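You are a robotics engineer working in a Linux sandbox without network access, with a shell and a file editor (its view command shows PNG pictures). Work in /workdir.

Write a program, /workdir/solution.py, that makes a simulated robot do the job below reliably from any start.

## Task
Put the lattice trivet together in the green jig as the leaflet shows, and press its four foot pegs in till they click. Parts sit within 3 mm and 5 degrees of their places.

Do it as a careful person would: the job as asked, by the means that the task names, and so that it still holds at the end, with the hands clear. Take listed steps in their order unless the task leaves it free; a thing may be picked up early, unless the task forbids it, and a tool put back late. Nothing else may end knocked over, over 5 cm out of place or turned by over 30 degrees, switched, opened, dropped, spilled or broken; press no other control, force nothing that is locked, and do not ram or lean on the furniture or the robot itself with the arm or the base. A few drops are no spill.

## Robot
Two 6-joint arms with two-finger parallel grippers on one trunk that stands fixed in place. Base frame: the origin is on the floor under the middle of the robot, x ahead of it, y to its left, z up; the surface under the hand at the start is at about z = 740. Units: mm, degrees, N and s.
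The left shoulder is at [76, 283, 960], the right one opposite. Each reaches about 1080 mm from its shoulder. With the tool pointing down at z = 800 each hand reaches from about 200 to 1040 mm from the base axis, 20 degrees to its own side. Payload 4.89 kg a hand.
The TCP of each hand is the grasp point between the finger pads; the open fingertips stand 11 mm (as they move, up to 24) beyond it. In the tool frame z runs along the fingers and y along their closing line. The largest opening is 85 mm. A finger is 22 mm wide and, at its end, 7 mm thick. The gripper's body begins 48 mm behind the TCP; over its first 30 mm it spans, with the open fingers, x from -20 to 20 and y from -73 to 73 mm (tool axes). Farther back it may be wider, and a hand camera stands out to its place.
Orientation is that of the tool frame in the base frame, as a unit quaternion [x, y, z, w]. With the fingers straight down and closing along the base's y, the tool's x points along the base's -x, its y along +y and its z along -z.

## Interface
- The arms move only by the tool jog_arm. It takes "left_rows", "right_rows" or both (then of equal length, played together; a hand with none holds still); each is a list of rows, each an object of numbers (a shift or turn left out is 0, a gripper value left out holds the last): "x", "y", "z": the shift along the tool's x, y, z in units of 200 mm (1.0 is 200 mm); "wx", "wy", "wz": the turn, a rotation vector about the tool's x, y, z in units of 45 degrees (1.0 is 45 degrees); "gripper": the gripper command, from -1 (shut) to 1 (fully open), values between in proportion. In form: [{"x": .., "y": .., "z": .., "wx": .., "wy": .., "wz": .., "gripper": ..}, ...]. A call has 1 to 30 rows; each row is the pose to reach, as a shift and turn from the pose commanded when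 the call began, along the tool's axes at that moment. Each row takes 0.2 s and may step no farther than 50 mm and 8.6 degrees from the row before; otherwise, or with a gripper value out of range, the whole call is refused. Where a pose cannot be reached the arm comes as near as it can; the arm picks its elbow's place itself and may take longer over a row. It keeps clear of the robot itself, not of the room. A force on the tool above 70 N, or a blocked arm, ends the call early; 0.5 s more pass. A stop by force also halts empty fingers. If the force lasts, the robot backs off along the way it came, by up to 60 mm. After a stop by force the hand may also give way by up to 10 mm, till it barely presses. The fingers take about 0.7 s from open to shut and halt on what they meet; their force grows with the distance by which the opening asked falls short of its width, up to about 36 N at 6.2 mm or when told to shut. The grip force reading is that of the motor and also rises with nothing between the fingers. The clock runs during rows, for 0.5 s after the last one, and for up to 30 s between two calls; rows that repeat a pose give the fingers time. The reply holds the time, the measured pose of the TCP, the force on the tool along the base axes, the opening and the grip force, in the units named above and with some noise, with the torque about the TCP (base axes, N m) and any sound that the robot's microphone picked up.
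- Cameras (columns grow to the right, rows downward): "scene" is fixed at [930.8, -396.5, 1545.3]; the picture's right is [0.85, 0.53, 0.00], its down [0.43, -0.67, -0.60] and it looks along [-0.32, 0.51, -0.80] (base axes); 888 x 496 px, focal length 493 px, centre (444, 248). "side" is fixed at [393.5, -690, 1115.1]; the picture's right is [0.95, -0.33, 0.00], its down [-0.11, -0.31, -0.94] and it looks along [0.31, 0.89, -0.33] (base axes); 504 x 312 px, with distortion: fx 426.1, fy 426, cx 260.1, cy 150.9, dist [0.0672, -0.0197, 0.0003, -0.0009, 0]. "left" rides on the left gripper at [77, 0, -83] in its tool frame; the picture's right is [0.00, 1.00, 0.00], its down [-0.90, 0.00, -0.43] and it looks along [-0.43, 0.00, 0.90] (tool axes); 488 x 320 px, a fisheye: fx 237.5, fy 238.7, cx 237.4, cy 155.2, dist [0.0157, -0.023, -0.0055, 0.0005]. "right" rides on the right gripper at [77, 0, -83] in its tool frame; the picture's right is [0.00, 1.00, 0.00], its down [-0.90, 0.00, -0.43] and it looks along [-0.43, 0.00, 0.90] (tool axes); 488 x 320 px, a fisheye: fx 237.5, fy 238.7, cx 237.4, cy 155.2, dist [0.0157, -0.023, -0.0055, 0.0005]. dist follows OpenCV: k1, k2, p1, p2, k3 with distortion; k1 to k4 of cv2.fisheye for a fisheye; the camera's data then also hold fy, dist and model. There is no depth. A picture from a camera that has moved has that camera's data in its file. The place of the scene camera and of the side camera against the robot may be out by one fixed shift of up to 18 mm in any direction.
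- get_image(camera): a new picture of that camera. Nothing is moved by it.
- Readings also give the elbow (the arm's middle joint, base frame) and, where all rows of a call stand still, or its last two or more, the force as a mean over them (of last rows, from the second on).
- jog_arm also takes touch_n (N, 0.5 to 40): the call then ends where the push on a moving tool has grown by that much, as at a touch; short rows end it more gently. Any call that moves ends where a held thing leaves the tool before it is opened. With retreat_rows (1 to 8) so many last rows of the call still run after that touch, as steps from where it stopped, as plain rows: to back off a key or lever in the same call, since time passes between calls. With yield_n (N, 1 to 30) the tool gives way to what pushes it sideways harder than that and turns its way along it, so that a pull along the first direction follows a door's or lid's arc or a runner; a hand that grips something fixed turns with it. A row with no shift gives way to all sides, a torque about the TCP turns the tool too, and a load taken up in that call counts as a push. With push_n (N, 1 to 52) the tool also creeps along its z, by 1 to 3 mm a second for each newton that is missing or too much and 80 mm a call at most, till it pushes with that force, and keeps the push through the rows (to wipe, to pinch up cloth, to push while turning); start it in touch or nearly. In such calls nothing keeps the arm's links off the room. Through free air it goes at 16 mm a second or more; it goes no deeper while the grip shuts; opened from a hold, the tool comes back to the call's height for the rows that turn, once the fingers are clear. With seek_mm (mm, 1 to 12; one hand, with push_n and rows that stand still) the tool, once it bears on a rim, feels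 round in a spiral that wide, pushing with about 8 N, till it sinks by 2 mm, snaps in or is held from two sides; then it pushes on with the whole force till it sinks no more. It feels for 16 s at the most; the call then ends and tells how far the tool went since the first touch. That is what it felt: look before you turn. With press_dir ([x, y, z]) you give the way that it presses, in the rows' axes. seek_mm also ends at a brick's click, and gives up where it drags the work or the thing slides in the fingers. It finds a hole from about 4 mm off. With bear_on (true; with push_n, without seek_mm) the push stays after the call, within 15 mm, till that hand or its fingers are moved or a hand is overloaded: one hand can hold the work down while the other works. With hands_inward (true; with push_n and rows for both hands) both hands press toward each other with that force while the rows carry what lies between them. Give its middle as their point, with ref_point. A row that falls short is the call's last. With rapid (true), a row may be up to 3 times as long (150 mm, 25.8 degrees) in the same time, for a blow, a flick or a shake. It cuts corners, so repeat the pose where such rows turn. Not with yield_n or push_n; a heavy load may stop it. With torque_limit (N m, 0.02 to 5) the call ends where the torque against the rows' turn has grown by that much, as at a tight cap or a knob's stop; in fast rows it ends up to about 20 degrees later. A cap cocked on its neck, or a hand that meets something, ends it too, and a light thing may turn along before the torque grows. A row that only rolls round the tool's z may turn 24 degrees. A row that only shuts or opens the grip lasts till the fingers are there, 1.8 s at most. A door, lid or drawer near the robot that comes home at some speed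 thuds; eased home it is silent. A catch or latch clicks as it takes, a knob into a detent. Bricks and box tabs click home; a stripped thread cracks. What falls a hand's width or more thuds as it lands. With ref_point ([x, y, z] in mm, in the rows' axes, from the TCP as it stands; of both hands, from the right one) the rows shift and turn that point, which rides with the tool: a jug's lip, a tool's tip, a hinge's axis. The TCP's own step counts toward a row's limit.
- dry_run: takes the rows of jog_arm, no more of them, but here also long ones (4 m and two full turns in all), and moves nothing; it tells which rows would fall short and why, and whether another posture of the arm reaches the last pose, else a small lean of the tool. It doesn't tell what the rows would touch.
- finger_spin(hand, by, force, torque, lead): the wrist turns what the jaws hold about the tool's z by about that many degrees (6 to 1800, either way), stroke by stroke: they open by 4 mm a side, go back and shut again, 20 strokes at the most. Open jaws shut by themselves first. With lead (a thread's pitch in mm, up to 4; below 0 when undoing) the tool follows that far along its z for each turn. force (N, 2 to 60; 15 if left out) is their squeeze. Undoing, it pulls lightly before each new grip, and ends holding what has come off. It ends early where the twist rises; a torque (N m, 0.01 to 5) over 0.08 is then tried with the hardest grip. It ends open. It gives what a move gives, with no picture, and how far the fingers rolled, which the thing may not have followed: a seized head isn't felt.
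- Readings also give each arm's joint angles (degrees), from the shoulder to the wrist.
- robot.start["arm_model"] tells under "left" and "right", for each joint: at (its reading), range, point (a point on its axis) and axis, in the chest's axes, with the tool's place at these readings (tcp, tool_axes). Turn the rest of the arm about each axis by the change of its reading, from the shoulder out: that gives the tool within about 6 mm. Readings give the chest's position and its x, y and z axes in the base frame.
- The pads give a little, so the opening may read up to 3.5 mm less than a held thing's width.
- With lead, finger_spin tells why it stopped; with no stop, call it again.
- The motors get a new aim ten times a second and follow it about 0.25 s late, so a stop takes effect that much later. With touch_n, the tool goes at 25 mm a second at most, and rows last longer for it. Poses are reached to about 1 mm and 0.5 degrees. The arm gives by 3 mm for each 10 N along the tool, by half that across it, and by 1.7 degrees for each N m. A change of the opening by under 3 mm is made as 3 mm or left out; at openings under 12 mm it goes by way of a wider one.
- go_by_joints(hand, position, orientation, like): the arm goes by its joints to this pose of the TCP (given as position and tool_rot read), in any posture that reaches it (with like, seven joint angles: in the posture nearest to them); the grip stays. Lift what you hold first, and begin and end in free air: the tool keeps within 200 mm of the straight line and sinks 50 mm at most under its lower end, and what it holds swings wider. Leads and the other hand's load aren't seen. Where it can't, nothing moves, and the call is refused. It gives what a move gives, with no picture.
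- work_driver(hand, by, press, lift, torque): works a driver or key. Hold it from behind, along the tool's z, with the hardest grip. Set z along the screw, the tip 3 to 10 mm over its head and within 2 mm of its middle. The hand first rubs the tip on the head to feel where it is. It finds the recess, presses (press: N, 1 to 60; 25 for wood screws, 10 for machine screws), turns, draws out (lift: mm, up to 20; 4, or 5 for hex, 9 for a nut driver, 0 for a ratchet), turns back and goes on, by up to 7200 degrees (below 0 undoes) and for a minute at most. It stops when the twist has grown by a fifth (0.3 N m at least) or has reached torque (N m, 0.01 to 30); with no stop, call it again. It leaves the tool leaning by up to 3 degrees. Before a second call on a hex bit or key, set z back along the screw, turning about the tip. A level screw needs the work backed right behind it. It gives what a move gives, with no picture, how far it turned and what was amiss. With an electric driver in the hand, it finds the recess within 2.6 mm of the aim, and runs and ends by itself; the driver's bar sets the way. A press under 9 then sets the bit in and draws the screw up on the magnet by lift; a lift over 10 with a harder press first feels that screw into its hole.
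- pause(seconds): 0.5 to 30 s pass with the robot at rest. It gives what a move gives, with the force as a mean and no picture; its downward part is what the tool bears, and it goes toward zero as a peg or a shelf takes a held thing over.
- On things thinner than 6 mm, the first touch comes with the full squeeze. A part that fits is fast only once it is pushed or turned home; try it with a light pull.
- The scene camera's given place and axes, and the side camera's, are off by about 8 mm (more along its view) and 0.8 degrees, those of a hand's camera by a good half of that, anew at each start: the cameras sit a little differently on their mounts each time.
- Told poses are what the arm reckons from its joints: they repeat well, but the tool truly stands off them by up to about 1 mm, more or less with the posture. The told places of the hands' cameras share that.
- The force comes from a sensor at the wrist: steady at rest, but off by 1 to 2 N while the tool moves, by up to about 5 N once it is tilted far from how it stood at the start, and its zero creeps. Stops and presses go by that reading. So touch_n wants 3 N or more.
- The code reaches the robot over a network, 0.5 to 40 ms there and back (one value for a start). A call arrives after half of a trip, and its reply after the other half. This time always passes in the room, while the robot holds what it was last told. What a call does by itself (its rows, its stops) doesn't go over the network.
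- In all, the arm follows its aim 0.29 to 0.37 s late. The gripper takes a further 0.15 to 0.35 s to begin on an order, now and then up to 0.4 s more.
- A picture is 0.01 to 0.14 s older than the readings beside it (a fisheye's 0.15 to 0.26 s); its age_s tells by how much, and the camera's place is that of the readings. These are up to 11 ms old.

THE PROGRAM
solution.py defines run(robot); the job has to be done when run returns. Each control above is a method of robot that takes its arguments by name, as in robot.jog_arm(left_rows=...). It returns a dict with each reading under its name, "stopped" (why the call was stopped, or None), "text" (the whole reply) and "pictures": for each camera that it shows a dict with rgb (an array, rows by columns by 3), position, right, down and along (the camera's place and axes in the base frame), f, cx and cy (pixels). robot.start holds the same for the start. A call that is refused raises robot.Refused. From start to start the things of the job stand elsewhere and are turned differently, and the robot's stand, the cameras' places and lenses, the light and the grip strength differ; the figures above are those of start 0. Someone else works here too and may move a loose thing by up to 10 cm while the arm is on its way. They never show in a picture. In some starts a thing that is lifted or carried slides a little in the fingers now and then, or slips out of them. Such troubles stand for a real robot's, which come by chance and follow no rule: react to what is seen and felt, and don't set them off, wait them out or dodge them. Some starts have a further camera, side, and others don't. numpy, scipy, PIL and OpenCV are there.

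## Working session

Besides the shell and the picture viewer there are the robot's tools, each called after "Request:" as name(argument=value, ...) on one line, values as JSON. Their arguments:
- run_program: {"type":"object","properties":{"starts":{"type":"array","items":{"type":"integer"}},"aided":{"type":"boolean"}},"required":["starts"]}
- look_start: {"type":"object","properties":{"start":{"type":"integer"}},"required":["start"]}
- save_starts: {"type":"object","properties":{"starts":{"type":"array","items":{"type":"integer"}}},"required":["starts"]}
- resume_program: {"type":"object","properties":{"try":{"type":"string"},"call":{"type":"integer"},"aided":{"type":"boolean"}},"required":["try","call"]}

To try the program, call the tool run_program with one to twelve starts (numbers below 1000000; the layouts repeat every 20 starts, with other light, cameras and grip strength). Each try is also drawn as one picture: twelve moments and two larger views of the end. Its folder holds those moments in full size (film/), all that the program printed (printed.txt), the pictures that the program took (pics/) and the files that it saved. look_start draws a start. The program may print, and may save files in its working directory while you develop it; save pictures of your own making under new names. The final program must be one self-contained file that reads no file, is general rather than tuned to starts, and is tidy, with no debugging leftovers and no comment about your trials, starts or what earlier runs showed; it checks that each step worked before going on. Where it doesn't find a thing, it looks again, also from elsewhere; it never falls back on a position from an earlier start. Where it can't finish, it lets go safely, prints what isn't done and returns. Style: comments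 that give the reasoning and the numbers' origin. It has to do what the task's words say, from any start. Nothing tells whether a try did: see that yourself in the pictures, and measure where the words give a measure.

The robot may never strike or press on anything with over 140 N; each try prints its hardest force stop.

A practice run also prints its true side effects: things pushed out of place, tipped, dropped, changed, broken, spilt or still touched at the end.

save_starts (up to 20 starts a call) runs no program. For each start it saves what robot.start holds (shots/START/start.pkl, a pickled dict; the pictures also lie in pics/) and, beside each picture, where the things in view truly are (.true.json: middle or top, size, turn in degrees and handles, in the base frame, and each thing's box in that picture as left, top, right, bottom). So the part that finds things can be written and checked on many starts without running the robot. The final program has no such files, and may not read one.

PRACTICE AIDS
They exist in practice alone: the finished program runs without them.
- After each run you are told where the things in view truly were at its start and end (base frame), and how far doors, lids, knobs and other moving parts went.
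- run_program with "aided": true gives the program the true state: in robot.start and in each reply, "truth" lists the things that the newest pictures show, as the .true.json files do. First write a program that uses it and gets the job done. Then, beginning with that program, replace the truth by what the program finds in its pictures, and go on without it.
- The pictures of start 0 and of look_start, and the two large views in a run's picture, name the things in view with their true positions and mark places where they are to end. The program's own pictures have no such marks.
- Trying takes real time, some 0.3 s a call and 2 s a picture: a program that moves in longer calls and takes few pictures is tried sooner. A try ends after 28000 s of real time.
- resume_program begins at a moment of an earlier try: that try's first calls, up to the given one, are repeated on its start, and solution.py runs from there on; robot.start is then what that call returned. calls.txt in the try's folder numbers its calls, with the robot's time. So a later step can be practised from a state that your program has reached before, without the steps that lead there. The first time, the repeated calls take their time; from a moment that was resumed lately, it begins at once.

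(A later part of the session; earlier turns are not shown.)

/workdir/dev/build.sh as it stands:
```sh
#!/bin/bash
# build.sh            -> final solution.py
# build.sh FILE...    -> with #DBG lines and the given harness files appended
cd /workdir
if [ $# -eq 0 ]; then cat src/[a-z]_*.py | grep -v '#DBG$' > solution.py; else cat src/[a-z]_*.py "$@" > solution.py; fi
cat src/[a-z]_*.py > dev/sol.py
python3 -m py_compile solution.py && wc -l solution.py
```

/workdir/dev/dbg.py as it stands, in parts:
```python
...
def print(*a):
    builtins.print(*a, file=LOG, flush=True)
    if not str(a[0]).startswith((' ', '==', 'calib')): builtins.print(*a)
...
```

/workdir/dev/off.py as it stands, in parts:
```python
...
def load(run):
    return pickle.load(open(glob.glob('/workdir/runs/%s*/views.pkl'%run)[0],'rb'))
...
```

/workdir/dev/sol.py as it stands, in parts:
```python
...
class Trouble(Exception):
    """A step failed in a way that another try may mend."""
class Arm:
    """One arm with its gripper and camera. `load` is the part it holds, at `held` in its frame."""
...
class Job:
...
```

```bash
cd /workdir; grep -h 'trying again' runs/01[0-2]*/log.txt | sort | uniq -c | sort -rn | head -20; cat > dev/sab.py <<'E'


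# ---- sabotage: drop things mid-carry
SAB = dict(rng=None, on=False, n=0, P={'walnut': 0.25, 'maple': 0.35, 'peg': 0.5}, MAX=7)
_carry = Job.carry
def carry(self, goal):
    if SAB['rng'] is None: SAB['rng'] = np.random.default_rng(int(np.asarray(self.robot.start['pictures']['left']['rgb'], np.int64).sum()))
    SAB['on'] = SAB['n'] < SAB['MAX'] and SAB['rng'].random() < SAB['P'][self.arm.load.stuff]
    try: _carry(self, goal)
    finally: SAB['on'] = False
Job.carry = carry
_play = Arm.play
def play(self, poses, gap=None, touching=False, **options):
    if not SAB['on']: return _play(self, poses, gap, touching, **options)
    SAB['on'] = False; SAB['n'] += 1
    k = int(SAB['rng'].integers(2, max(len(poses) - 1, 3))); load = self.load
    _play(self, poses[:k])
    _play(self, (poses[k:] + poses[-1:] * 3)[:3], gap=self.gap + 6, touching=True)
    print('    SABOTAGE', load.name, k, len(poses))
    _play(self, [self.aim], gap=0, touching=True)
    if self.load:
        self.load.pose = self.pose @ self.held; self.load = None
        raise Trouble('sabotage kept hold')
Arm.play = play
E
dev/build.sh dev/dbg.py dev/sab.py
```

```text
      9 the foot peg lies where no hand can take it; trying again
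      7 the plain walnut slat lies where no hand can take it; trying again
      6 the plain maple slat has slid too far in the fingers; trying again
      5 the plain walnut slat slipped out of the fingers; trying again
      4 the drilled walnut slat slipped out of the fingers; trying again
      4 the drilled walnut slat is not where it was; trying again
      2 the plain maple slat slipped out of the fingers; trying again
      2 the foot peg is 8 mm off its seat; trying again
      2 the drilled maple slat slipped out of the fingers; trying again
      1 the plain walnut slat is not where it was; trying again
      1 the plain walnut slat has to be turned over first; trying again
      1 the plain walnut slat has slid too far in the fingers; trying again
      1 the plain walnut slat does not go in; trying again
      1 the plain maple slat is 8 mm off its seat; trying again
      1 the foot peg is not where it was; trying again
      1 the foot peg is 7 mm off its seat; trying again
      1 the foot peg is 17 mm off its seat; trying again
      1 the foot peg has to be turned over first; trying again
      1 the foot peg does not sit in the fingers as it should; trying again
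      1 the drilled walnut slat lies where no hand can take it; trying again
1692 solution.py
```

Request:
run_program(starts=[72,73,74,75,76,77,78,79,80,81,82,83], aided=true)

```text
start 72: the program ran to its end; ended at 1735 s after 687 calls; force stops 0; side effects: none; picture: runs/013_start72/film.png
truly, at the start (base frame, mm): drilled walnut slat middle [746.0, 365.0, 769.0], turned -88.0 degrees; drilled maple slat middle [802.0, -125.0, 769.0], turned -92.0 degrees; plain walnut slat middle [690.0, 365.0, 769.0], turned -89.0 degrees; plain maple slat middle [858.0, -125.0, 769.0], turned -91.0 degrees; plain walnut slat middle [858.0, 365.0, 769.0], turned -91.0 degrees; plain maple slat middle [746.0, -125.0, 769.0], turned -89.0 degrees; drilled walnut slat middle [802.0, 365.0, 769.0], turned -92.0 degrees; drilled maple slat middle [690.0, -125.0, 769.0], turned -88.0 degrees; foot peg middle [908.0, 195.0, 774.0], turned -90.0 degrees; foot peg middle [908.0, 145.0, 774.0], turned -90.0 degrees; foot peg middle [908.0, 95.0, 774.0], turned -90.0 degrees; foot peg middle [908.0, 45.0, 774.0], turned -90.0 degrees; trivet jig middle [753.0, 120.0, 766.0], turned -90.0 degrees; trivet kit board middle [795.0, 120.0, 757.0], turned -90.0 degrees
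truly, at the end (base frame, mm): drilled walnut slat middle [683.0, 120.0, 778.0], turned -90.0 degrees; drilled maple slat middle [752.0, 189.0, 777.0], turned 180.0 degrees; plain walnut slat middle [729.0, 120.0, 777.0], turned -90.0 degrees; plain maple slat middle [752.0, 97.0, 777.0], turned 0.0 degrees; plain walnut slat middle [775.0, 120.0, 777.0], turned -90.0 degrees; plain maple slat middle [752.0, 143.0, 777.0], turned 180.0 degrees; drilled walnut slat middle [821.0, 120.0, 778.0], turned -90.0 degrees; drilled maple slat middle [752.0, 51.0, 777.0], turned 0.0 degrees; foot peg middle [683.0, 51.0, 785.0], turned -90.0 degrees; foot peg middle [683.0, 189.0, 785.0], turned 102.0 degrees; foot peg middle [821.0, 189.0, 785.0], turned -90.0 degrees; foot peg middle [821.0, 51.0, 785.0], turned -90.0 degrees; oak drawer pull middle [505.0, -590.0, 754.0], turned 87.0 degrees; walnut candle block middle [585.0, -600.0, 754.0], turned 98.0 degrees; beech door wedge middle [670.0, -590.0, 754.0], turned 94.0 degrees
the drilled walnut slat slipped out of the fingers; trying again
the plain maple slat has to be laid down and taken anew; trying again
the plain maple slat slipped out of the fingers
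the plain maple slat has to be laid down and taken anew; trying again
the plain maple slat has to be laid down and taken anew; trying again
the plain maple slat slipped out of the fingers
the plain maple slat has to be laid down and taken anew; trying again
the plain maple slat has to be laid down and taken anew; trying again
the plain maple slat has to be laid down and taken anew; trying again
there is no way to carry the plain maple slat
the plain maple slat has to be laid down and taken anew; trying again
there is no way to carry the plain maple slat
the plain maple slat has to be laid down and taken anew; trying again
there is no way to carry the plain maple slat
the plain maple slat has to be laid down and taken anew; trying again
the plain maple slat slipped out of the fingers
the plain maple slat has to be laid down and taken anew; trying again
the plain maple slat slipped out of the fingers
the plain maple slat has to be laid down and taken anew; trying again
the plain maple slat has to be laid down and taken anew; trying again
the plain maple slat slipped out of the fingers
the drilled maple slat has to be laid down and taken anew; trying again
the foot peg slipped out of the fingers; trying again
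a drilled walnut slat does not show in its place; trying again
The trivet is together and its four pegs are home.

start 73: the program ran to its end; ended at 1073 s after 516 calls; force stops 0; side effects: none; picture: runs/013_start73/film.png
truly, at the start (base frame, mm): drilled walnut slat middle [746.0, 365.0, 769.0], turned -88.0 degrees; drilled maple slat middle [802.0, -125.0, 769.0], turned -92.0 degrees; plain walnut slat middle [690.0, 365.0, 769.0], turned -89.0 degrees; plain maple slat middle [858.0, -125.0, 769.0], turned -91.0 degrees; plain walnut slat middle [858.0, 365.0, 769.0], turned -91.0 degrees; plain maple slat middle [746.0, -125.0, 769.0], turned -89.0 degrees; drilled walnut slat middle [802.0, 365.0, 769.0], turned -92.0 degrees; drilled maple slat middle [690.0, -125.0, 769.0], turned -88.0 degrees; foot peg middle [908.0, 195.0, 774.0], turned -90.0 degrees; foot peg middle [908.0, 145.0, 774.0], turned -90.0 degrees; foot peg middle [908.0, 95.0, 774.0], turned -90.0 degrees; foot peg middle [908.0, 45.0, 774.0], turned -90.0 degrees; trivet jig middle [753.0, 120.0, 766.0], turned -90.0 degrees; trivet kit board middle [795.0, 120.0, 757.0], turned -90.0 degrees
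truly, at the end (base frame, mm): drilled walnut slat middle [685.0, 119.0, 778.0], turned -90.0 degrees; drilled maple slat middle [754.0, 188.0, 777.0], turned 180.0 degrees; plain walnut slat middle [731.0, 119.0, 777.0], turned -90.0 degrees; plain maple slat middle [754.0, 96.0, 777.0], turned 180.0 degrees; plain walnut slat middle [777.0, 119.0, 777.0], turned -90.0 degrees; plain maple slat middle [754.0, 142.0, 777.0], turned 180.0 degrees; drilled walnut slat middle [823.0, 119.0, 778.0], turned -90.0 degrees; drilled maple slat middle [754.0, 50.0, 777.0], turned 0.0 degrees; foot peg middle [686.0, 188.0, 785.0], turned -125.0 degrees; foot peg middle [823.0, 188.0, 785.0], turned -91.0 degrees; foot peg middle [685.0, 50.0, 785.0], turned -90.0 degrees; foot peg middle [823.0, 50.0, 785.0], turned -91.0 degrees; oak drawer pull middle [505.0, -590.0, 754.0], turned 87.0 degrees; walnut candle block middle [585.0, -600.0, 754.0], turned 98.0 degrees; beech door wedge middle [670.0, -590.0, 754.0], turned 94.0 degrees
the drilled walnut slat slipped out of the fingers; trying again
the drilled walnut slat slipped out of the fingers; trying again
the plain maple slat slipped out of the fingers; trying again
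the drilled maple slat slipped out of the fingers; trying again
the drilled maple slat slipped out of the fingers; trying again
the drilled maple slat slipped out of the fingers; trying again
the drilled maple slat slipped out of the fingers; trying again
the foot peg slipped out of the fingers; trying again
the foot peg has to be laid down and taken anew; trying again
The trivet is together and its four pegs are home.

start 74: the program ran to its end; ended at 1217 s after 542 calls; force stops 0; side effects: none; picture: runs/013_start74/film.png
truly, at the start (base frame, mm): drilled walnut slat middle [646.0, 215.0, 769.0], turned -88.0 degrees; drilled maple slat middle [702.0, -275.0, 769.0], turned -92.0 degrees; plain walnut slat middle [590.0, 215.0, 769.0], turned -89.0 degrees; plain maple slat middle [758.0, -275.0, 769.0], turned -91.0 degrees; plain walnut slat middle [758.0, 215.0, 769.0], turned -91.0 degrees; plain maple slat middle [646.0, -275.0, 769.0], turned -89.0 degrees; drilled walnut slat middle [702.0, 215.0, 769.0], turned -92.0 degrees; drilled maple slat middle [590.0, -275.0, 769.0], turned -88.0 degrees; foot peg middle [808.0, 45.0, 774.0], turned -90.0 degrees; foot peg middle [808.0, -5.0, 774.0], turned -90.0 degrees; foot peg middle [808.0, -55.0, 774.0], turned -90.0 degrees; foot peg middle [808.0, -105.0, 774.0], turned -90.0 degrees; trivet jig middle [653.0, -30.0, 766.0], turned -90.0 degrees; trivet kit board middle [695.0, -30.0, 757.0], turned -90.0 degrees
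truly, at the end (base frame, mm): drilled walnut slat middle [584.0, -29.0, 777.0], turned -90.0 degrees; drilled maple slat middle [653.0, 39.0, 777.0], turned 180.0 degrees; plain walnut slat middle [629.0, -30.0, 777.0], turned -90.0 degrees; plain maple slat middle [652.0, -53.0, 777.0], turned 180.0 degrees; plain walnut slat middle [675.0, -30.0, 777.0], turned -90.0 degrees; plain maple slat middle [653.0, -7.0, 777.0], turned 0.0 degrees; drilled walnut slat middle [721.0, -31.0, 778.0], turned -90.0 degrees; drilled maple slat middle [652.0, -99.0, 777.0], turned 0.0 degrees; foot peg middle [808.0, 45.0, 774.0], turned -90.0 degrees; foot peg middle [808.0, -5.0, 774.0], turned -90.0 degrees; foot peg middle [415.0, -96.0, 748.0], turned -91.0 degrees; foot peg middle [721.0, -99.0, 785.0], turned -91.0 degrees; oak drawer pull middle [405.0, -740.0, 754.0], turned 87.0 degrees; walnut candle block middle [485.0, -750.0, 754.0], turned 98.0 degrees; beech door wedge middle [570.0, -740.0, 754.0], turned 94.0 degrees
the drilled walnut slat slipped out of the fingers; trying again
the drilled walnut slat slipped out of the fingers; trying again
sabotage kept hold; trying again
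the plain walnut slat slipped out of the fingers; trying again
the plain maple slat slipped out of the fingers; trying again
the arm was stopped in row 3 (right hand): the held thing left the tool; the commanded pose is now the measured one; trying again
the plain maple slat has slid too far in the fingers; trying again
the plain maple slat is not where it was; trying again
the drilled maple slat slipped out of the fingers; trying again
the foot peg slipped out of the fingers; trying again
the foot peg is 3 mm off its seat; trying again
the foot peg slipped out of the fingers; trying again
Stopped: a peg part was not found
Not done: the foot peg at [-69.0, -69.0] in the jig
Not done: the foot peg at [69.0, 69.0] in the jig
Not done: the foot peg at [-69.0, 69.0] in the jig

start 75: the program ran to its end; ended at 1392 s after 579 calls; force stops 0; side effects: none; picture: runs/013_start75/film.png
truly, at the start (base frame, mm): drilled walnut slat middle [596.0, 265.0, 769.0], turned -88.0 degrees; drilled maple slat middle [652.0, -225.0, 769.0], turned -92.0 degrees; plain walnut slat middle [540.0, 265.0, 769.0], turned -89.0 degrees; plain maple slat middle [708.0, -225.0, 769.0], turned -91.0 degrees; plain walnut slat middle [708.0, 265.0, 769.0], turned -91.0 degrees; plain maple slat middle [596.0, -225.0, 769.0], turned -89.0 degrees; drilled walnut slat middle [652.0, 265.0, 769.0], turned -92.0 degrees; drilled maple slat middle [540.0, -225.0, 769.0], turned -88.0 degrees; foot peg middle [758.0, 95.0, 774.0], turned -90.0 degrees; foot peg middle [758.0, 45.0, 774.0], turned -90.0 degrees; foot peg middle [758.0, -5.0, 774.0], turned -90.0 degrees; foot peg middle [758.0, -55.0, 774.0], turned -90.0 degrees; trivet jig middle [603.0, 20.0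, 766.0], turned -90.0 degrees; trivet kit board middle [645.0, 20.0, 757.0], turned -90.0 degrees; trivet leaflet middle [935.0, 35.0, 873.0], turned -88.0 degrees
truly, at the end (base frame, mm): drilled walnut slat middle [535.0, 18.0, 777.0], turned -90.0 degrees; drilled maple slat middle [612.0, 87.0, 791.0], turned 180.0 degrees; plain walnut slat middle [581.0, 18.0, 777.0], turned -90.0 degrees; plain maple slat middle [604.0, -4.0, 777.0], turned -180.0 degrees; plain walnut slat middle [627.0, 18.0, 777.0], turned -90.0 degrees; plain maple slat middle [604.0, 42.0, 777.0], turned 0.0 degrees; drilled walnut slat middle [673.0, 18.0, 777.0], turned -90.0 degrees; drilled maple slat middle [540.0, -225.0, 769.0], turned -88.0 degrees; foot peg middle [758.0, 95.0, 774.0], turned -90.0 degrees; foot peg middle [758.0, 45.0, 774.0], turned -90.0 degrees; foot peg middle [758.0, -5.0, 774.0], turned -90.0 degrees; foot peg middle [758.0, -55.0, 774.0], turned -90.0 degrees; walnut candle block middle [435.0, -700.0, 754.0], turned 98.0 degrees; oak drawer pull middle [355.0, -690.0, 754.0], turned 87.0 degrees; beech door wedge middle [520.0, -690.0, 754.0], turned 94.0 degrees
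d maple slat is not where it was; trying again
the drilled maple slat slipped out of the fingers; trying again
the fingers missed the drilled maple slat; trying again
the arm was stopped in row 3 (left hand): the held thing left the tool; the commanded pose is now the measured one; trying again
the fingers missed the drilled maple slat; trying again
the arm was stopped in row 3 (left hand): the held thing left the tool; the commanded pose is now the measured one; trying again
the fingers missed the drilled maple slat; trying again
the arm was stopped in row 4 (left hand): the held thing left the tool; the commanded pose is now the measured one; trying again
the fingers missed the drilled maple slat; trying again
the arm was stopped in row 4 (left hand): the held thing left the tool; the commanded pose is now the measured one; trying again
the fingers missed the drilled maple slat; trying again
the arm was stopped in row 3 (left hand): the held thing left the tool; the commanded pose is now the measured one; trying again
the fingers missed the drilled maple slat; trying again
the arm was stopped in row 3 (left hand): the held thing left the tool; the commanded pose is now the measured one; trying again
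the fingers missed the drilled maple slat; trying again
the arm was stopped in row 3 (left hand): the held thing left the tool; the commanded pose is now the measured one; trying again
the fingers missed the drilled maple slat; trying again
the arm was stopped in row 3 (left hand): the held thing left the tool; the commanded pose is now the measured one; trying again
the fingers missed the drilled maple slat; trying again
the arm was stopped in row 3 (left hand): the held thing left the tool; the commanded pose is now the measured one; trying again
the fingers missed the drilled maple slat; trying again
the arm was stopped in row 3 (left hand): the held thing left the tool; the commanded pose is now the measured one; trying again
the fingers missed the drilled maple slat; trying again
the arm was stopped in row 3 (left hand): the held thing left the tool; the commanded pose is now the measured one; trying again
Stopped: too many tries failed
Not done: the drilled maple slat at [0.0, 69.0] in the jig
Not done: the drilled maple slat at [0.0, -69.0] in the jig
Not done: the foot peg at [69.0, -69.0] in the jig
Not done: the foot peg at [-69.0, -69.0] in the jig
Not done: the foot peg at [69.0, 69.0] in the jig
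Not done: the foot peg at [-69.0, 69.0] in the jig

start 76: the program ran to its end; ended at 1045 s after 496 calls; force stops 0; side effects: none; picture: runs/013_start76/film.png
truly, at the start (base frame, mm): drilled walnut slat middle [646.0, 265.0, 769.0], turned -88.0 degrees; drilled maple slat middle [702.0, -225.0, 769.0], turned -92.0 degrees; plain walnut slat middle [590.0, 265.0, 769.0], turned -89.0 degrees; plain maple slat middle [758.0, -225.0, 769.0], turned -91.0 degrees; plain walnut slat middle [758.0, 265.0, 769.0], turned -91.0 degrees; plain maple slat middle [646.0, -225.0, 769.0], turned -89.0 degrees; drilled walnut slat middle [702.0, 265.0, 769.0], turned -92.0 degrees; drilled maple slat middle [590.0, -225.0, 769.0], turned -88.0 degrees; foot peg middle [808.0, 95.0, 774.0], turned -90.0 degrees; foot peg middle [808.0, 45.0, 774.0], turned -90.0 degrees; foot peg middle [808.0, -5.0, 774.0], turned -90.0 degrees; foot peg middle [808.0, -55.0, 774.0], turned -90.0 degrees; trivet jig middle [653.0, 20.0, 766.0], turned -90.0 degrees; trivet kit board middle [695.0, 20.0, 757.0], turned -90.0 degrees
truly, at the end (base frame, mm): drilled walnut slat middle [585.0, 20.0, 778.0], turned -90.0 degrees; drilled maple slat middle [654.0, 89.0, 777.0], turned 180.0 degrees; plain walnut slat middle [631.0, 20.0, 777.0], turned -90.0 degrees; plain maple slat middle [654.0, -3.0, 777.0], turned 180.0 degrees; plain walnut slat middle [677.0, 20.0, 777.0], turned -90.0 degrees; plain maple slat middle [654.0, 43.0, 777.0], turned 0.0 degrees; drilled walnut slat middle [723.0, 20.0, 778.0], turned -90.0 degrees; drilled maple slat middle [654.0, -49.0, 777.0], turned 180.0 degrees; foot peg middle [723.0, 89.0, 785.0], turned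 -102.0 degrees; foot peg middle [585.0, 89.0, 785.0], turned -91.0 degrees; foot peg middle [585.0, -49.0, 785.0], turned -90.0 degrees; foot peg middle [723.0, -49.0, 785.0], turned -86.0 degrees; oak drawer pull middle [405.0, -690.0, 754.0], turned 87.0 degrees; walnut candle block middle [485.0, -700.0, 754.0], turned 98.0 degrees; beech door wedge middle [570.0, -690.0, 754.0], turned 94.0 degrees
sabotage kept hold; trying again
the drilled walnut slat slipped out of the fingers; trying again
the plain walnut slat slipped out of the fingers; trying again
the plain walnut slat slipped out of the fingers; trying again
the plain maple slat slipped out of the fingers; trying again
the arm was stopped in row 3 (right hand): the held thing left the tool; the commanded pose is now the measured one; trying again
the drilled maple slat slipped out of the fingers; trying again
the drilled maple slat has to be laid down and taken anew; trying again
the foot peg slipped out of the fingers; trying again
The trivet is together and its four pegs are home.

start 77: the program ran to its end; ended at 1629 s after 693 calls; force stops 0; side effects: none; picture: runs/013_start77/film.png
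truly, at the start (base frame, mm): drilled walnut slat middle [646.0, 315.0, 769.0], turned -88.0 degrees; drilled maple slat middle [702.0, -175.0, 769.0], turned -92.0 degrees; plain walnut slat middle [590.0, 315.0, 769.0], turned -89.0 degrees; plain maple slat middle [758.0, -175.0, 769.0], turned -91.0 degrees; plain walnut slat middle [758.0, 315.0, 769.0], turned -91.0 degrees; plain maple slat middle [646.0, -175.0, 769.0], turned -89.0 degrees; drilled walnut slat middle [702.0, 315.0, 769.0], turned -92.0 degrees; drilled maple slat middle [590.0, -175.0, 769.0], turned -88.0 degrees; foot peg middle [808.0, 145.0, 774.0], turned -90.0 degrees; foot peg middle [808.0, 95.0, 774.0], turned -90.0 degrees; foot peg middle [808.0, 45.0, 774.0], turned -90.0 degrees; foot peg middle [808.0, -5.0, 774.0], turned -90.0 degrees; trivet jig middle [653.0, 70.0, 766.0], turned -90.0 degrees; trivet kit board middle [695.0, 70.0, 757.0], turned -90.0 degrees
truly, at the end (base frame, mm): drilled walnut slat middle [585.0, 69.0, 778.0], turned -90.0 degrees; drilled maple slat middle [655.0, 138.0, 777.0], turned 180.0 degrees; plain walnut slat middle [631.0, 69.0, 777.0], turned -90.0 degrees; plain maple slat middle [654.0, 46.0, 777.0], turned 180.0 degrees; plain walnut slat middle [677.0, 69.0, 777.0], turned -90.0 degrees; plain maple slat middle [654.0, 92.0, 777.0], turned 0.0 degrees; drilled walnut slat middle [723.0, 69.0, 778.0], turned -90.0 degrees; drilled maple slat middle [654.0, 0.0, 777.0], turned 0.0 degrees; foot peg middle [723.0, 138.0, 785.0], turned 99.0 degrees; foot peg middle [585.0, 0.0, 785.0], turned -90.0 degrees; foot peg middle [722.0, 0.0, 785.0], turned -90.0 degrees; foot peg middle [586.0, 138.0, 785.0], turned -169.0 degrees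; oak drawer pull middle [405.0, -640.0, 754.0], turned 87.0 degrees; walnut candle block middle [485.0, -650.0, 754.0], turned 98.0 degrees; beech door wedge middle [570.0, -640.0, 754.0], turned 94.0 degrees; trivet jig middle [654.0, 69.0, 766.0], turned -90.0 degrees
the drilled maple slat slipped out of the fingers; trying again
the arm was stopped in row 3 (right hand): the held thing left the tool; the commanded pose is now the measured one; trying again
the foot peg slipped out of the fingers; trying again
the foot peg slipped out of the fingers; trying again
the foot peg slipped out of the fingers; trying again
the foot peg slipped out of the fingers; trying again
the foot peg lies where no hand can take it; trying again
the foot peg lies where no hand can take it; trying again
the foot peg lies where no hand can take it; trying again
the foot peg lies where no hand can take it; trying again
the foot peg lies where no hand can take it; trying again
the foot peg has to be laid down and taken anew; trying again
the foot peg slipped out of the fingers
the foot peg lies where no hand can take it; trying again
the foot peg lies where no hand can take it; trying again
the foot peg lies where no hand can take it; trying again
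the foot peg has to be laid down and taken anew; trying again
the foot peg slipped out of the fingers
the foot peg lies where no hand can take it; trying again
the foot peg lies where no hand can take it; trying again
the foot peg has to be laid down and taken anew; trying again
The trivet is together and its four pegs are home.

start 78: the program ran to its end; ended at 1784 s after 693 calls; force stops 0; side effects: none; picture: runs/013_start78/film.png
truly, at the start (base frame, mm): drilled walnut slat middle [596.0, 215.0, 769.0], turned -88.0 degrees; drilled maple slat middle [652.0, -275.0, 769.0], turned -92.0 degrees; plain walnut slat middle [540.0, 215.0, 769.0], turned -89.0 degrees; plain maple slat middle [708.0, -275.0, 769.0], turned -91.0 degrees; plain walnut slat middle [708.0, 215.0, 769.0], turned -91.0 degrees; plain maple slat middle [596.0, -275.0, 769.0], turned -89.0 degrees; drilled walnut slat middle [652.0, 215.0, 769.0], turned -92.0 degrees; drilled maple slat middle [540.0, -275.0, 769.0], turned -88.0 degrees; foot peg middle [758.0, 45.0, 774.0], turned -90.0 degrees; foot peg middle [758.0, -5.0, 774.0], turned -90.0 degrees; foot peg middle [758.0, -55.0, 774.0], turned -90.0 degrees; foot peg middle [758.0, -105.0, 774.0], turned -90.0 degrees; trivet jig middle [603.0, -30.0, 766.0], turned -90.0 degrees; trivet kit board middle [645.0, -30.0, 757.0], turned -90.0 degrees
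truly, at the end (base frame, mm): drilled walnut slat middle [672.0, -30.0, 777.0], turned -90.0 degrees; drilled maple slat middle [652.0, -274.0, 769.0], turned -92.0 degrees; plain walnut slat middle [626.0, -30.0, 777.0], turned -90.0 degrees; plain maple slat middle [603.0, -7.0, 777.0], turned -180.0 degrees; plain walnut slat middle [580.0, -30.0, 777.0], turned -90.0 degrees; plain maple slat middle [850.0, -366.0, 749.0], turned -95.0 degrees; drilled walnut slat middle [534.0, -30.0, 777.0], turned -90.0 degrees; drilled maple slat middle [537.0, -278.0, 769.0], turned -84.0 degrees; foot peg middle [758.0, 45.0, 774.0], turned -90.0 degrees; foot peg middle [758.0, -5.0, 774.0], turned -90.0 degrees; foot peg middle [758.0, -55.0, 774.0], turned -90.0 degrees; foot peg middle [758.0, -105.0, 774.0], turned -90.0 degrees; oak drawer pull middle [355.0, -740.0, 754.0], turned 87.0 degrees; walnut candle block middle [435.0, -750.0, 754.0], turned 98.0 degrees; beech door wedge middle [520.0, -740.0, 754.0], turned 94.0 degrees
he commanded pose is now the measured one; trying again
the plain walnut slat has to be laid down and taken anew; trying again
the plain walnut slat lies where no hand can take it; trying again
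the plain walnut slat is not where it was; trying again
the plain walnut slat lies where no hand can take it; trying again
the plain walnut slat lies where no hand can take it; trying again
the plain walnut slat has to be laid down and taken anew; trying again
the plain walnut slat is not where it was; trying again
the plain walnut slat has to be laid down and taken anew; trying again
the plain walnut slat has to be laid down and taken anew; trying again
the plain walnut slat lies where no hand can take it; trying again
the plain walnut slat lies where no hand can take it; trying again
the plain walnut slat has to be laid down and taken anew; trying again
the plain walnut slat lies where no hand can take it; trying again
the plain walnut slat has to be laid down and taken anew; trying again
the plain walnut slat lies where no hand can take it; trying again
the plain walnut slat is not where it was; trying again
the plain walnut slat has to be laid down and taken anew; trying again
the plain walnut slat has to be laid down and taken anew; trying again
the plain walnut slat has to be laid down and taken anew; trying again
the plain walnut slat lies where no hand can take it; trying again
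the plain walnut slat has to be laid down and taken anew; trying again
the plain maple slat slipped out of the fingers; trying again
the plain maple slat has to be laid down and taken anew; trying again
the plain maple slat slipped out of the fingers
the plain maple slat has to be laid down and taken anew; trying again
the arm was stopped in row 20 (right hand): the arm was blocked; the commanded pose is now the measured one
the plain maple slat slipped out of the fingers; trying again
the plain maple slat slipped out of the fingers; trying again
the plain maple slat has to be laid down and taken anew; trying again
the plain maple slat lies where no hand can take it; trying again
Stopped: too many tries failed
Not done: the plain maple slat at [0.0, -23.0] in the jig
Not done: the drilled maple slat at [0.0, 69.0] in the jig
Not done: the drilled maple slat at [0.0, -69.0] in the jig
Not done: the foot peg at [69.0, -69.0] in the jig
Not done: the foot peg at [-69.0, -69.0] in the jig
Not done: the foot peg at [69.0, 69.0] in the jig
Not done: the foot peg at [-69.0, 69.0] in the jig

start 79: the program ran to its end; ended at 1021 s after 498 calls; force stops 0; side effects: none; picture: runs/013_start79/film.png
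truly, at the start (base frame, mm): drilled walnut slat middle [646.0, 265.0, 769.0], turned -88.0 degrees; drilled maple slat middle [702.0, -225.0, 769.0], turned -92.0 degrees; plain walnut slat middle [590.0, 265.0, 769.0], turned -89.0 degrees; plain maple slat middle [758.0, -225.0, 769.0], turned -91.0 degrees; plain walnut slat middle [758.0, 265.0, 769.0], turned -91.0 degrees; plain maple slat middle [646.0, -225.0, 769.0], turned -89.0 degrees; drilled walnut slat middle [702.0, 265.0, 769.0], turned -92.0 degrees; drilled maple slat middle [590.0, -225.0, 769.0], turned -88.0 degrees; foot peg middle [808.0, 95.0, 774.0], turned -90.0 degrees; foot peg middle [808.0, 45.0, 774.0], turned -90.0 degrees; foot peg middle [808.0, -5.0, 774.0], turned -90.0 degrees; foot peg middle [808.0, -55.0, 774.0], turned -90.0 degrees; trivet jig middle [653.0, 20.0, 766.0], turned -90.0 degrees; trivet kit board middle [695.0, 20.0, 757.0], turned -90.0 degrees
truly, at the end (base frame, mm): drilled walnut slat middle [585.0, 20.0, 778.0], turned -90.0 degrees; drilled maple slat middle [653.0, 89.0, 777.0], turned -180.0 degrees; plain walnut slat middle [631.0, 20.0, 777.0], turned -90.0 degrees; plain maple slat middle [654.0, -3.0, 777.0], turned -180.0 degrees; plain walnut slat middle [677.0, 20.0, 777.0], turned -90.0 degrees; plain maple slat middle [654.0, 43.0, 777.0], turned 0.0 degrees; drilled walnut slat middle [723.0, 20.0, 778.0], turned -90.0 degrees; drilled maple slat middle [654.0, -49.0, 777.0], turned 0.0 degrees; foot peg middle [723.0, 89.0, 785.0], turned -89.0 degrees; foot peg middle [585.0, 89.0, 785.0], turned 33.0 degrees; foot peg middle [723.0, -49.0, 785.0], turned -90.0 degrees; foot peg middle [585.0, -49.0, 785.0], turned -148.0 degrees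; oak drawer pull middle [405.0, -690.0, 754.0], turned 87.0 degrees; walnut candle block middle [485.0, -700.0, 754.0], turned 98.0 degrees; beech door wedge middle [570.0, -690.0, 754.0], turned 94.0 degrees
the plain maple slat slipped out of the fingers; trying again
the foot peg slipped out of the fingers; trying again
the foot peg slipped out of the fingers; trying again
the arm was stopped in row 3 (right hand): the held thing left the tool; the commanded pose is now the measured one; trying again
the foot peg slipped out of the fingers; trying again
the foot peg slipped out of the fingers; trying again
the foot peg slipped out of the fingers; trying again
the foot peg slipped out of the fingers; trying again
The trivet is together and its four pegs are home.

start 80: the program ran to its end; ended at 1679 s after 719 calls; force stops 0; side effects: none; picture: runs/013_start80/film.png
truly, at the start (base frame, mm): drilled walnut slat middle [646.0, 315.0, 769.0], turned -88.0 degrees; drilled maple slat middle [702.0, -175.0, 769.0], turned -92.0 degrees; plain walnut slat middle [590.0, 315.0, 769.0], turned -89.0 degrees; plain maple slat middle [758.0, -175.0, 769.0], turned -91.0 degrees; plain walnut slat middle [758.0, 315.0, 769.0], turned -91.0 degrees; plain maple slat middle [646.0, -175.0, 769.0], turned -89.0 degrees; drilled walnut slat middle [702.0, 315.0, 769.0], turned -92.0 degrees; drilled maple slat middle [590.0, -175.0, 769.0], turned -88.0 degrees; foot peg middle [808.0, 145.0, 774.0], turned -90.0 degrees; foot peg middle [808.0, 95.0, 774.0], turned -90.0 degrees; foot peg middle [808.0, 45.0, 774.0], turned -90.0 degrees; foot peg middle [808.0, -5.0, 774.0], turned -90.0 degrees; trivet jig middle [653.0, 70.0, 766.0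], turned -90.0 degrees; trivet kit board middle [695.0, 70.0, 757.0], turned -90.0 degrees
truly, at the end (base frame, mm): drilled walnut slat middle [585.0, 70.0, 778.0], turned -90.0 degrees; drilled maple slat middle [654.0, 139.0, 777.0], turned 180.0 degrees; plain walnut slat middle [631.0, 70.0, 777.0], turned -90.0 degrees; plain maple slat middle [654.0, 47.0, 777.0], turned 180.0 degrees; plain walnut slat middle [677.0, 70.0, 777.0], turned -90.0 degrees; plain maple slat middle [654.0, 93.0, 777.0], turned 0.0 degrees; drilled walnut slat middle [723.0, 69.0, 778.0], turned -90.0 degrees; drilled maple slat middle [654.0, 1.0, 777.0], turned 0.0 degrees; foot peg middle [586.0, 1.0, 785.0], turned -90.0 degrees; foot peg middle [724.0, 0.0, 785.0], turned -90.0 degrees; foot peg middle [779.0, 12.0, 768.0], turned -10.0 degrees; foot peg middle [777.0, 44.0, 767.0], turned 171.0 degrees; oak drawer pull middle [405.0, -640.0, 754.0], turned 87.0 degrees; walnut candle block middle [485.0, -650.0, 754.0], turned 98.0 degrees; beech door wedge middle [570.0, -640.0, 754.0], turned 94.0 degrees; trivet jig middle [654.0, 70.0, 766.0], turned -90.0 degrees
the plain maple slat slipped out of the fingers; trying again
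the foot peg slipped out of the fingers; trying again
the foot peg slipped out of the fingers; trying again
the foot peg slipped out of the fingers; trying again
the foot peg slipped out of the fingers; trying again
the foot peg slipped out of the fingers; trying again
the foot peg slipped out of the fingers; trying again
the foot peg lies where no hand can take it; trying again
the foot peg lies where no hand can take it; trying again
the foot peg lies where no hand can take it; trying again
the foot peg lies where no hand can take it; trying again
the foot peg lies where no hand can take it; trying again
the foot peg lies where no hand can take it; trying again
the foot peg lies where no hand can take it; trying again
the foot peg lies where no hand can take it; trying again
the foot peg lies where no hand can take it; trying again
the foot peg lies where no hand can take it; trying again
the foot peg lies where no hand can take it; trying again
the foot peg lies where no hand can take it; trying again
the foot peg lies where no hand can take it; trying again
the foot peg lies where no hand can take it; trying again
the foot peg lies where no hand can take it; trying again
the foot peg lies where no hand can take it; trying again
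the foot peg lies where no hand can take it; trying again
the foot peg lies where no hand can take it; trying again
the foot peg lies where no hand can take it; trying again
Stopped: too many tries failed
Not done: the foot peg at [69.0, 69.0] in the jig
Not done: the foot peg at [-69.0, 69.0] in the jig

start 81: the program ran to its end; ended at 1428 s after 482 calls; force stops 0; side effects: none; picture: runs/013_start81/film.png
truly, at the start (base frame, mm): drilled walnut slat middle [646.0, 265.0, 769.0], turned -88.0 degrees; drilled maple slat middle [702.0, -225.0, 769.0], turned -92.0 degrees; plain walnut slat middle [590.0, 265.0, 769.0], turned -89.0 degrees; plain maple slat middle [758.0, -225.0, 769.0], turned -91.0 degrees; plain walnut slat middle [758.0, 265.0, 769.0], turned -91.0 degrees; plain maple slat middle [646.0, -225.0, 769.0], turned -89.0 degrees; drilled walnut slat middle [702.0, 265.0, 769.0], turned -92.0 degrees; drilled maple slat middle [590.0, -225.0, 769.0], turned -88.0 degrees; foot peg middle [808.0, 95.0, 774.0], turned -90.0 degrees; foot peg middle [808.0, 45.0, 774.0], turned -90.0 degrees; foot peg middle [808.0, -5.0, 774.0], turned -90.0 degrees; foot peg middle [808.0, -55.0, 774.0], turned -90.0 degrees; trivet jig middle [653.0, 20.0, 766.0], turned -90.0 degrees; trivet kit board middle [695.0, 20.0, 757.0], turned -90.0 degrees
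truly, at the end (base frame, mm): drilled walnut slat middle [585.0, 20.0, 777.0], turned -90.0 degrees; drilled maple slat middle [702.0, -225.0, 769.0], turned -92.0 degrees; plain walnut slat middle [631.0, 20.0, 777.0], turned -90.0 degrees; plain maple slat middle [662.0, -298.0, 768.0], turned -90.0 degrees; plain walnut slat middle [677.0, 20.0, 777.0], turned -90.0 degrees; plain maple slat middle [654.0, 43.0, 777.0], turned 0.0 degrees; drilled walnut slat middle [723.0, 20.0, 777.0], turned -90.0 degrees; drilled maple slat middle [590.0, -225.0, 769.0], turned -88.0 degrees; foot peg middle [808.0, 95.0, 774.0], turned -90.0 degrees; foot peg middle [808.0, 45.0, 774.0], turned -90.0 degrees; foot peg middle [808.0, -5.0, 774.0], turned -90.0 degrees; foot peg middle [808.0, -55.0, 774.0], turned -90.0 degrees; oak drawer pull middle [405.0, -690.0, 754.0], turned 87.0 degrees; walnut candle block middle [485.0, -700.0, 754.0], turned 98.0 degrees; beech door wedge middle [570.0, -690.0, 754.0], turned 94.0 degrees
 plain walnut slat slipped out of the fingers; trying again
the plain maple slat slipped out of the fingers; trying again
the plain maple slat lies where no hand can take it; trying again
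the plain maple slat lies where no hand can take it; trying again
the plain maple slat lies where no hand can take it; trying again
the plain maple slat has to be laid down and taken anew; trying again
the plain maple slat slipped out of the fingers
the plain maple slat lies where no hand can take it; trying again
the plain maple slat lies where no hand can take it; trying again
the plain maple slat lies where no hand can take it; trying again
the plain maple slat lies where no hand can take it; trying again
the plain maple slat lies where no hand can take it; trying again
the plain maple slat lies where no hand can take it; trying again
the plain maple slat lies where no hand can take it; trying again
the plain maple slat lies where no hand can take it; trying again
the plain maple slat lies where no hand can take it; trying again
the plain maple slat lies where no hand can take it; trying again
the plain maple slat lies where no hand can take it; trying again
the plain maple slat lies where no hand can take it; trying again
the plain maple slat lies where no hand can take it; trying again
the plain maple slat lies where no hand can take it; trying again
the plain maple slat lies where no hand can take it; trying again
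the plain maple slat lies where no hand can take it; trying again
the plain maple slat lies where no hand can take it; trying again
the plain maple slat lies where no hand can take it; trying again
the plain maple slat lies where no hand can take it; trying again
the plain maple slat lies where no hand can take it; trying again
the plain maple slat lies where no hand can take it; trying again
the plain maple slat lies where no hand can take it; trying again
the plain maple slat lies where no hand can take it; trying again
the plain maple slat lies where no hand can take it; trying again
the plain maple slat lies where no hand can take it; trying again
Stopped: too many tries failed
Not done: the plain maple slat at [0.0, -23.0] in the jig
Not done: the drilled maple slat at [0.0, 69.0] in the jig
Not done: the drilled maple slat at [0.0, -69.0] in the jig
Not done: the foot peg at [69.0, -69.0] in the jig
Not done: the foot peg at [-69.0, -69.0] in the jig
Not done: the foot peg at [69.0, 69.0] in the jig
Not done: the foot peg at [-69.0, 69.0] in the jig

start 82: the program ran to its end; ended at 1116 s after 411 calls; force stops 0; side effects: none; picture: runs/013_start82/film.png
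truly, at the start (base frame, mm): drilled walnut slat middle [646.0, 315.0, 769.0], turned -88.0 degrees; drilled maple slat middle [702.0, -175.0, 769.0], turned -92.0 degrees; plain walnut slat middle [590.0, 315.0, 769.0], turned -89.0 degrees; plain maple slat middle [758.0, -175.0, 769.0], turned -91.0 degrees; plain walnut slat middle [758.0, 315.0, 769.0], turned -91.0 degrees; plain maple slat middle [646.0, -175.0, 769.0], turned -89.0 degrees; drilled walnut slat middle [702.0, 315.0, 769.0], turned -92.0 degrees; drilled maple slat middle [590.0, -175.0, 769.0], turned -88.0 degrees; foot peg middle [808.0, 145.0, 774.0], turned -90.0 degrees; foot peg middle [808.0, 95.0, 774.0], turned -90.0 degrees; foot peg middle [808.0, 45.0, 774.0], turned -90.0 degrees; foot peg middle [808.0, -5.0, 774.0], turned -90.0 degrees; trivet jig middle [653.0, 70.0, 766.0], turned -90.0 degrees; trivet kit board middle [695.0, 70.0, 757.0], turned -90.0 degrees
truly, at the end (base frame, mm): drilled walnut slat middle [655.0, 447.0, 768.0], turned 93.0 degrees; drilled maple slat middle [702.0, -175.0, 769.0], turned -92.0 degrees; plain walnut slat middle [557.0, 418.0, 769.0], turned -74.0 degrees; plain maple slat middle [758.0, -175.0, 769.0], turned -91.0 degrees; plain walnut slat middle [758.0, 315.0, 769.0], turned -91.0 degrees; plain maple slat middle [646.0, -175.0, 769.0], turned -89.0 degrees; drilled walnut slat middle [585.0, 70.0, 777.0], turned -90.0 degrees; drilled maple slat middle [590.0, -175.0, 769.0], turned -88.0 degrees; foot peg middle [808.0, 145.0, 774.0], turned -90.0 degrees; oak drawer pull middle [405.0, -640.0, 754.0], turned 87.0 degrees; walnut candle block middle [485.0, -650.0, 754.0], turned 98.0 degrees; beech door wedge middle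 [570.0, -640.0, 754.0], turned 94.0 degrees; trivet jig middle [653.0, 70.0, 766.0], turned -90.0 degrees
 a plain walnut slat; trying again
seen from close by, that one is a plain walnut slat; trying again
the drilled walnut slat lies where no hand can take it; trying again
seen from close by, that one is a plain walnut slat; trying again
seen from close by, that one is a plain walnut slat; trying again
seen from close by, that one is a plain walnut slat; trying again
seen from close by, that one is a plain walnut slat; trying again
seen from close by, that one is a plain walnut slat; trying again
the drilled walnut slat is not where it was; trying again
the drilled walnut slat is not where it was; trying again
the drilled walnut slat is not where it was; trying again
the drilled walnut slat is not where it was; trying again
seen from close by, that one is a plain walnut slat; trying again
seen from close by, that one is a plain walnut slat; trying again
seen from close by, that one is a plain walnut slat; trying again
seen from close by, that one is a plain walnut slat; trying again
seen from close by, that one is a plain walnut slat; trying again
seen from close by, that one is a plain walnut slat; trying again
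seen from close by, that one is a plain walnut slat; trying again
seen from close by, that one is a plain walnut slat; trying again
seen from close by, that one is a plain walnut slat; trying again
seen from close by, that one is a plain walnut slat; trying again
seen from close by, that one is a plain walnut slat; trying again
seen from close by, that one is a plain walnut slat; trying again
seen from close by, that one is a plain walnut slat; trying again
seen from close by, that one is a plain walnut slat; trying again
seen from close by, that one is a plain walnut slat; trying again
seen from close by, that one is a plain walnut slat; trying again
seen from close by, that one is a plain walnut slat; trying again
Stopped: too many tries failed
Not done: the drilled walnut slat at [69.0, 0.0] in the jig
Not done: the plain walnut slat at [-23.0, 0.0] in the jig
Not done: the plain walnut slat at [23.0, 0.0] in the jig
Not done: the plain maple slat at [0.0, 23.0] in the jig
Not done: the plain maple slat at [0.0, -23.0] in the jig
Not done: the drilled maple slat at [0.0, 69.0] in the jig
Not done: the drilled maple slat at [0.0, -69.0] in the jig
Not done: the foot peg at [69.0, -69.0] in the jig
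Not done: the foot peg at [-69.0, -69.0] in the jig
Not done: the foot peg at [69.0, 69.0] in the jig
Not done: the foot peg at [-69.0, 69.0] in the jig

start 83: the program ran to its end; ended at 1699 s after 650 calls; force stops 0; side effects: none; picture: runs/013_start83/film.png
truly, at the start (base frame, mm): drilled walnut slat middle [696.0, 265.0, 769.0], turned -88.0 degrees; drilled maple slat middle [752.0, -225.0, 769.0], turned -92.0 degrees; plain walnut slat middle [640.0, 265.0, 769.0], turned -89.0 degrees; plain maple slat middle [808.0, -225.0, 769.0], turned -91.0 degrees; plain walnut slat middle [808.0, 265.0, 769.0], turned -91.0 degrees; plain maple slat middle [696.0, -225.0, 769.0], turned -89.0 degrees; drilled walnut slat middle [752.0, 265.0, 769.0], turned -92.0 degrees; drilled maple slat middle [640.0, -225.0, 769.0], turned -88.0 degrees; foot peg middle [858.0, 95.0, 774.0], turned -90.0 degrees; foot peg middle [858.0, 45.0, 774.0], turned -90.0 degrees; foot peg middle [858.0, -5.0, 774.0], turned -90.0 degrees; foot peg middle [858.0, -55.0, 774.0], turned -90.0 degrees; trivet jig middle [703.0, 20.0, 766.0], turned -90.0 degrees; trivet kit board middle [745.0, 20.0, 757.0], turned -90.0 degrees
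truly, at the end (base frame, mm): drilled walnut slat middle [635.0, 19.0, 777.0], turned -90.0 degrees; drilled maple slat middle [704.0, 88.0, 777.0], turned -180.0 degrees; plain walnut slat middle [681.0, 19.0, 777.0], turned -90.0 degrees; plain maple slat middle [704.0, -4.0, 777.0], turned 180.0 degrees; plain walnut slat middle [727.0, 19.0, 777.0], turned -90.0 degrees; plain maple slat middle [704.0, 42.0, 777.0], turned 0.0 degrees; drilled walnut slat middle [773.0, 19.0, 777.0], turned -90.0 degrees; drilled maple slat middle [640.0, -225.0, 769.0], turned -88.0 degrees; foot peg middle [858.0, 95.0, 774.0], turned -90.0 degrees; foot peg middle [858.0, 45.0, 774.0], turned -90.0 degrees; foot peg middle [858.0, -5.0, 774.0], turned -90.0 degrees; foot peg middle [858.0, -55.0, 774.0], turned -90.0 degrees; oak drawer pull middle [455.0, -690.0, 754.0], turned 87.0 degrees; walnut candle block middle [535.0, -700.0, 754.0], turned 98.0 degrees; beech door wedge middle [620.0, -690.0, 754.0], turned 94.0 degrees
the drilled walnut slat slipped out of the fingers; trying again
the plain maple slat slipped out of the fingers; trying again
the arm was stopped in row 3 (right hand): the held thing left the tool; the commanded pose is now the measured one; trying again
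the fingers missed the plain maple slat; trying again
the plain maple slat slipped out of the fingers; trying again
the plain maple slat lies where no hand can take it; trying again
the plain maple slat lies where no hand can take it; trying again
the plain maple slat lies where no hand can take it; trying again
the plain maple slat lies where no hand can take it; trying again
the plain maple slat lies where no hand can take it; trying again
the plain maple slat lies where no hand can take it; trying again
the plain maple slat lies where no hand can take it; trying again
the plain maple slat lies where no hand can take it; trying again
the plain maple slat lies where no hand can take it; trying again
the plain maple slat lies where no hand can take it; trying again
the plain maple slat lies where no hand can take it; trying again
the plain maple slat lies where no hand can take it; trying again
the plain maple slat lies where no hand can take it; trying again
the plain maple slat lies where no hand can take it; trying again
the plain maple slat lies where no hand can take it; trying again
the plain maple slat lies where no hand can take it; trying again
the plain maple slat lies where no hand can take it; trying again
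the plain maple slat lies where no hand can take it; trying again
the plain maple slat lies where no hand can take it; trying again
the plain maple slat lies where no hand can take it; trying again
the plain maple slat lies where no hand can take it; trying again
the plain maple slat has to be laid down and taken anew; trying again
the plain maple slat slipped out of the fingers; trying again
the plain maple slat slipped out of the fingers; trying again
Stopped: too many tries failed
Not done: the drilled maple slat at [0.0, -69.0] in the jig
Not done: the foot peg at [69.0, -69.0] in the jig
Not done: the foot peg at [-69.0, -69.0] in the jig
Not done: the foot peg at [69.0, 69.0] in the jig
Not done: the foot peg at [-69.0, 69.0] in the jig
```

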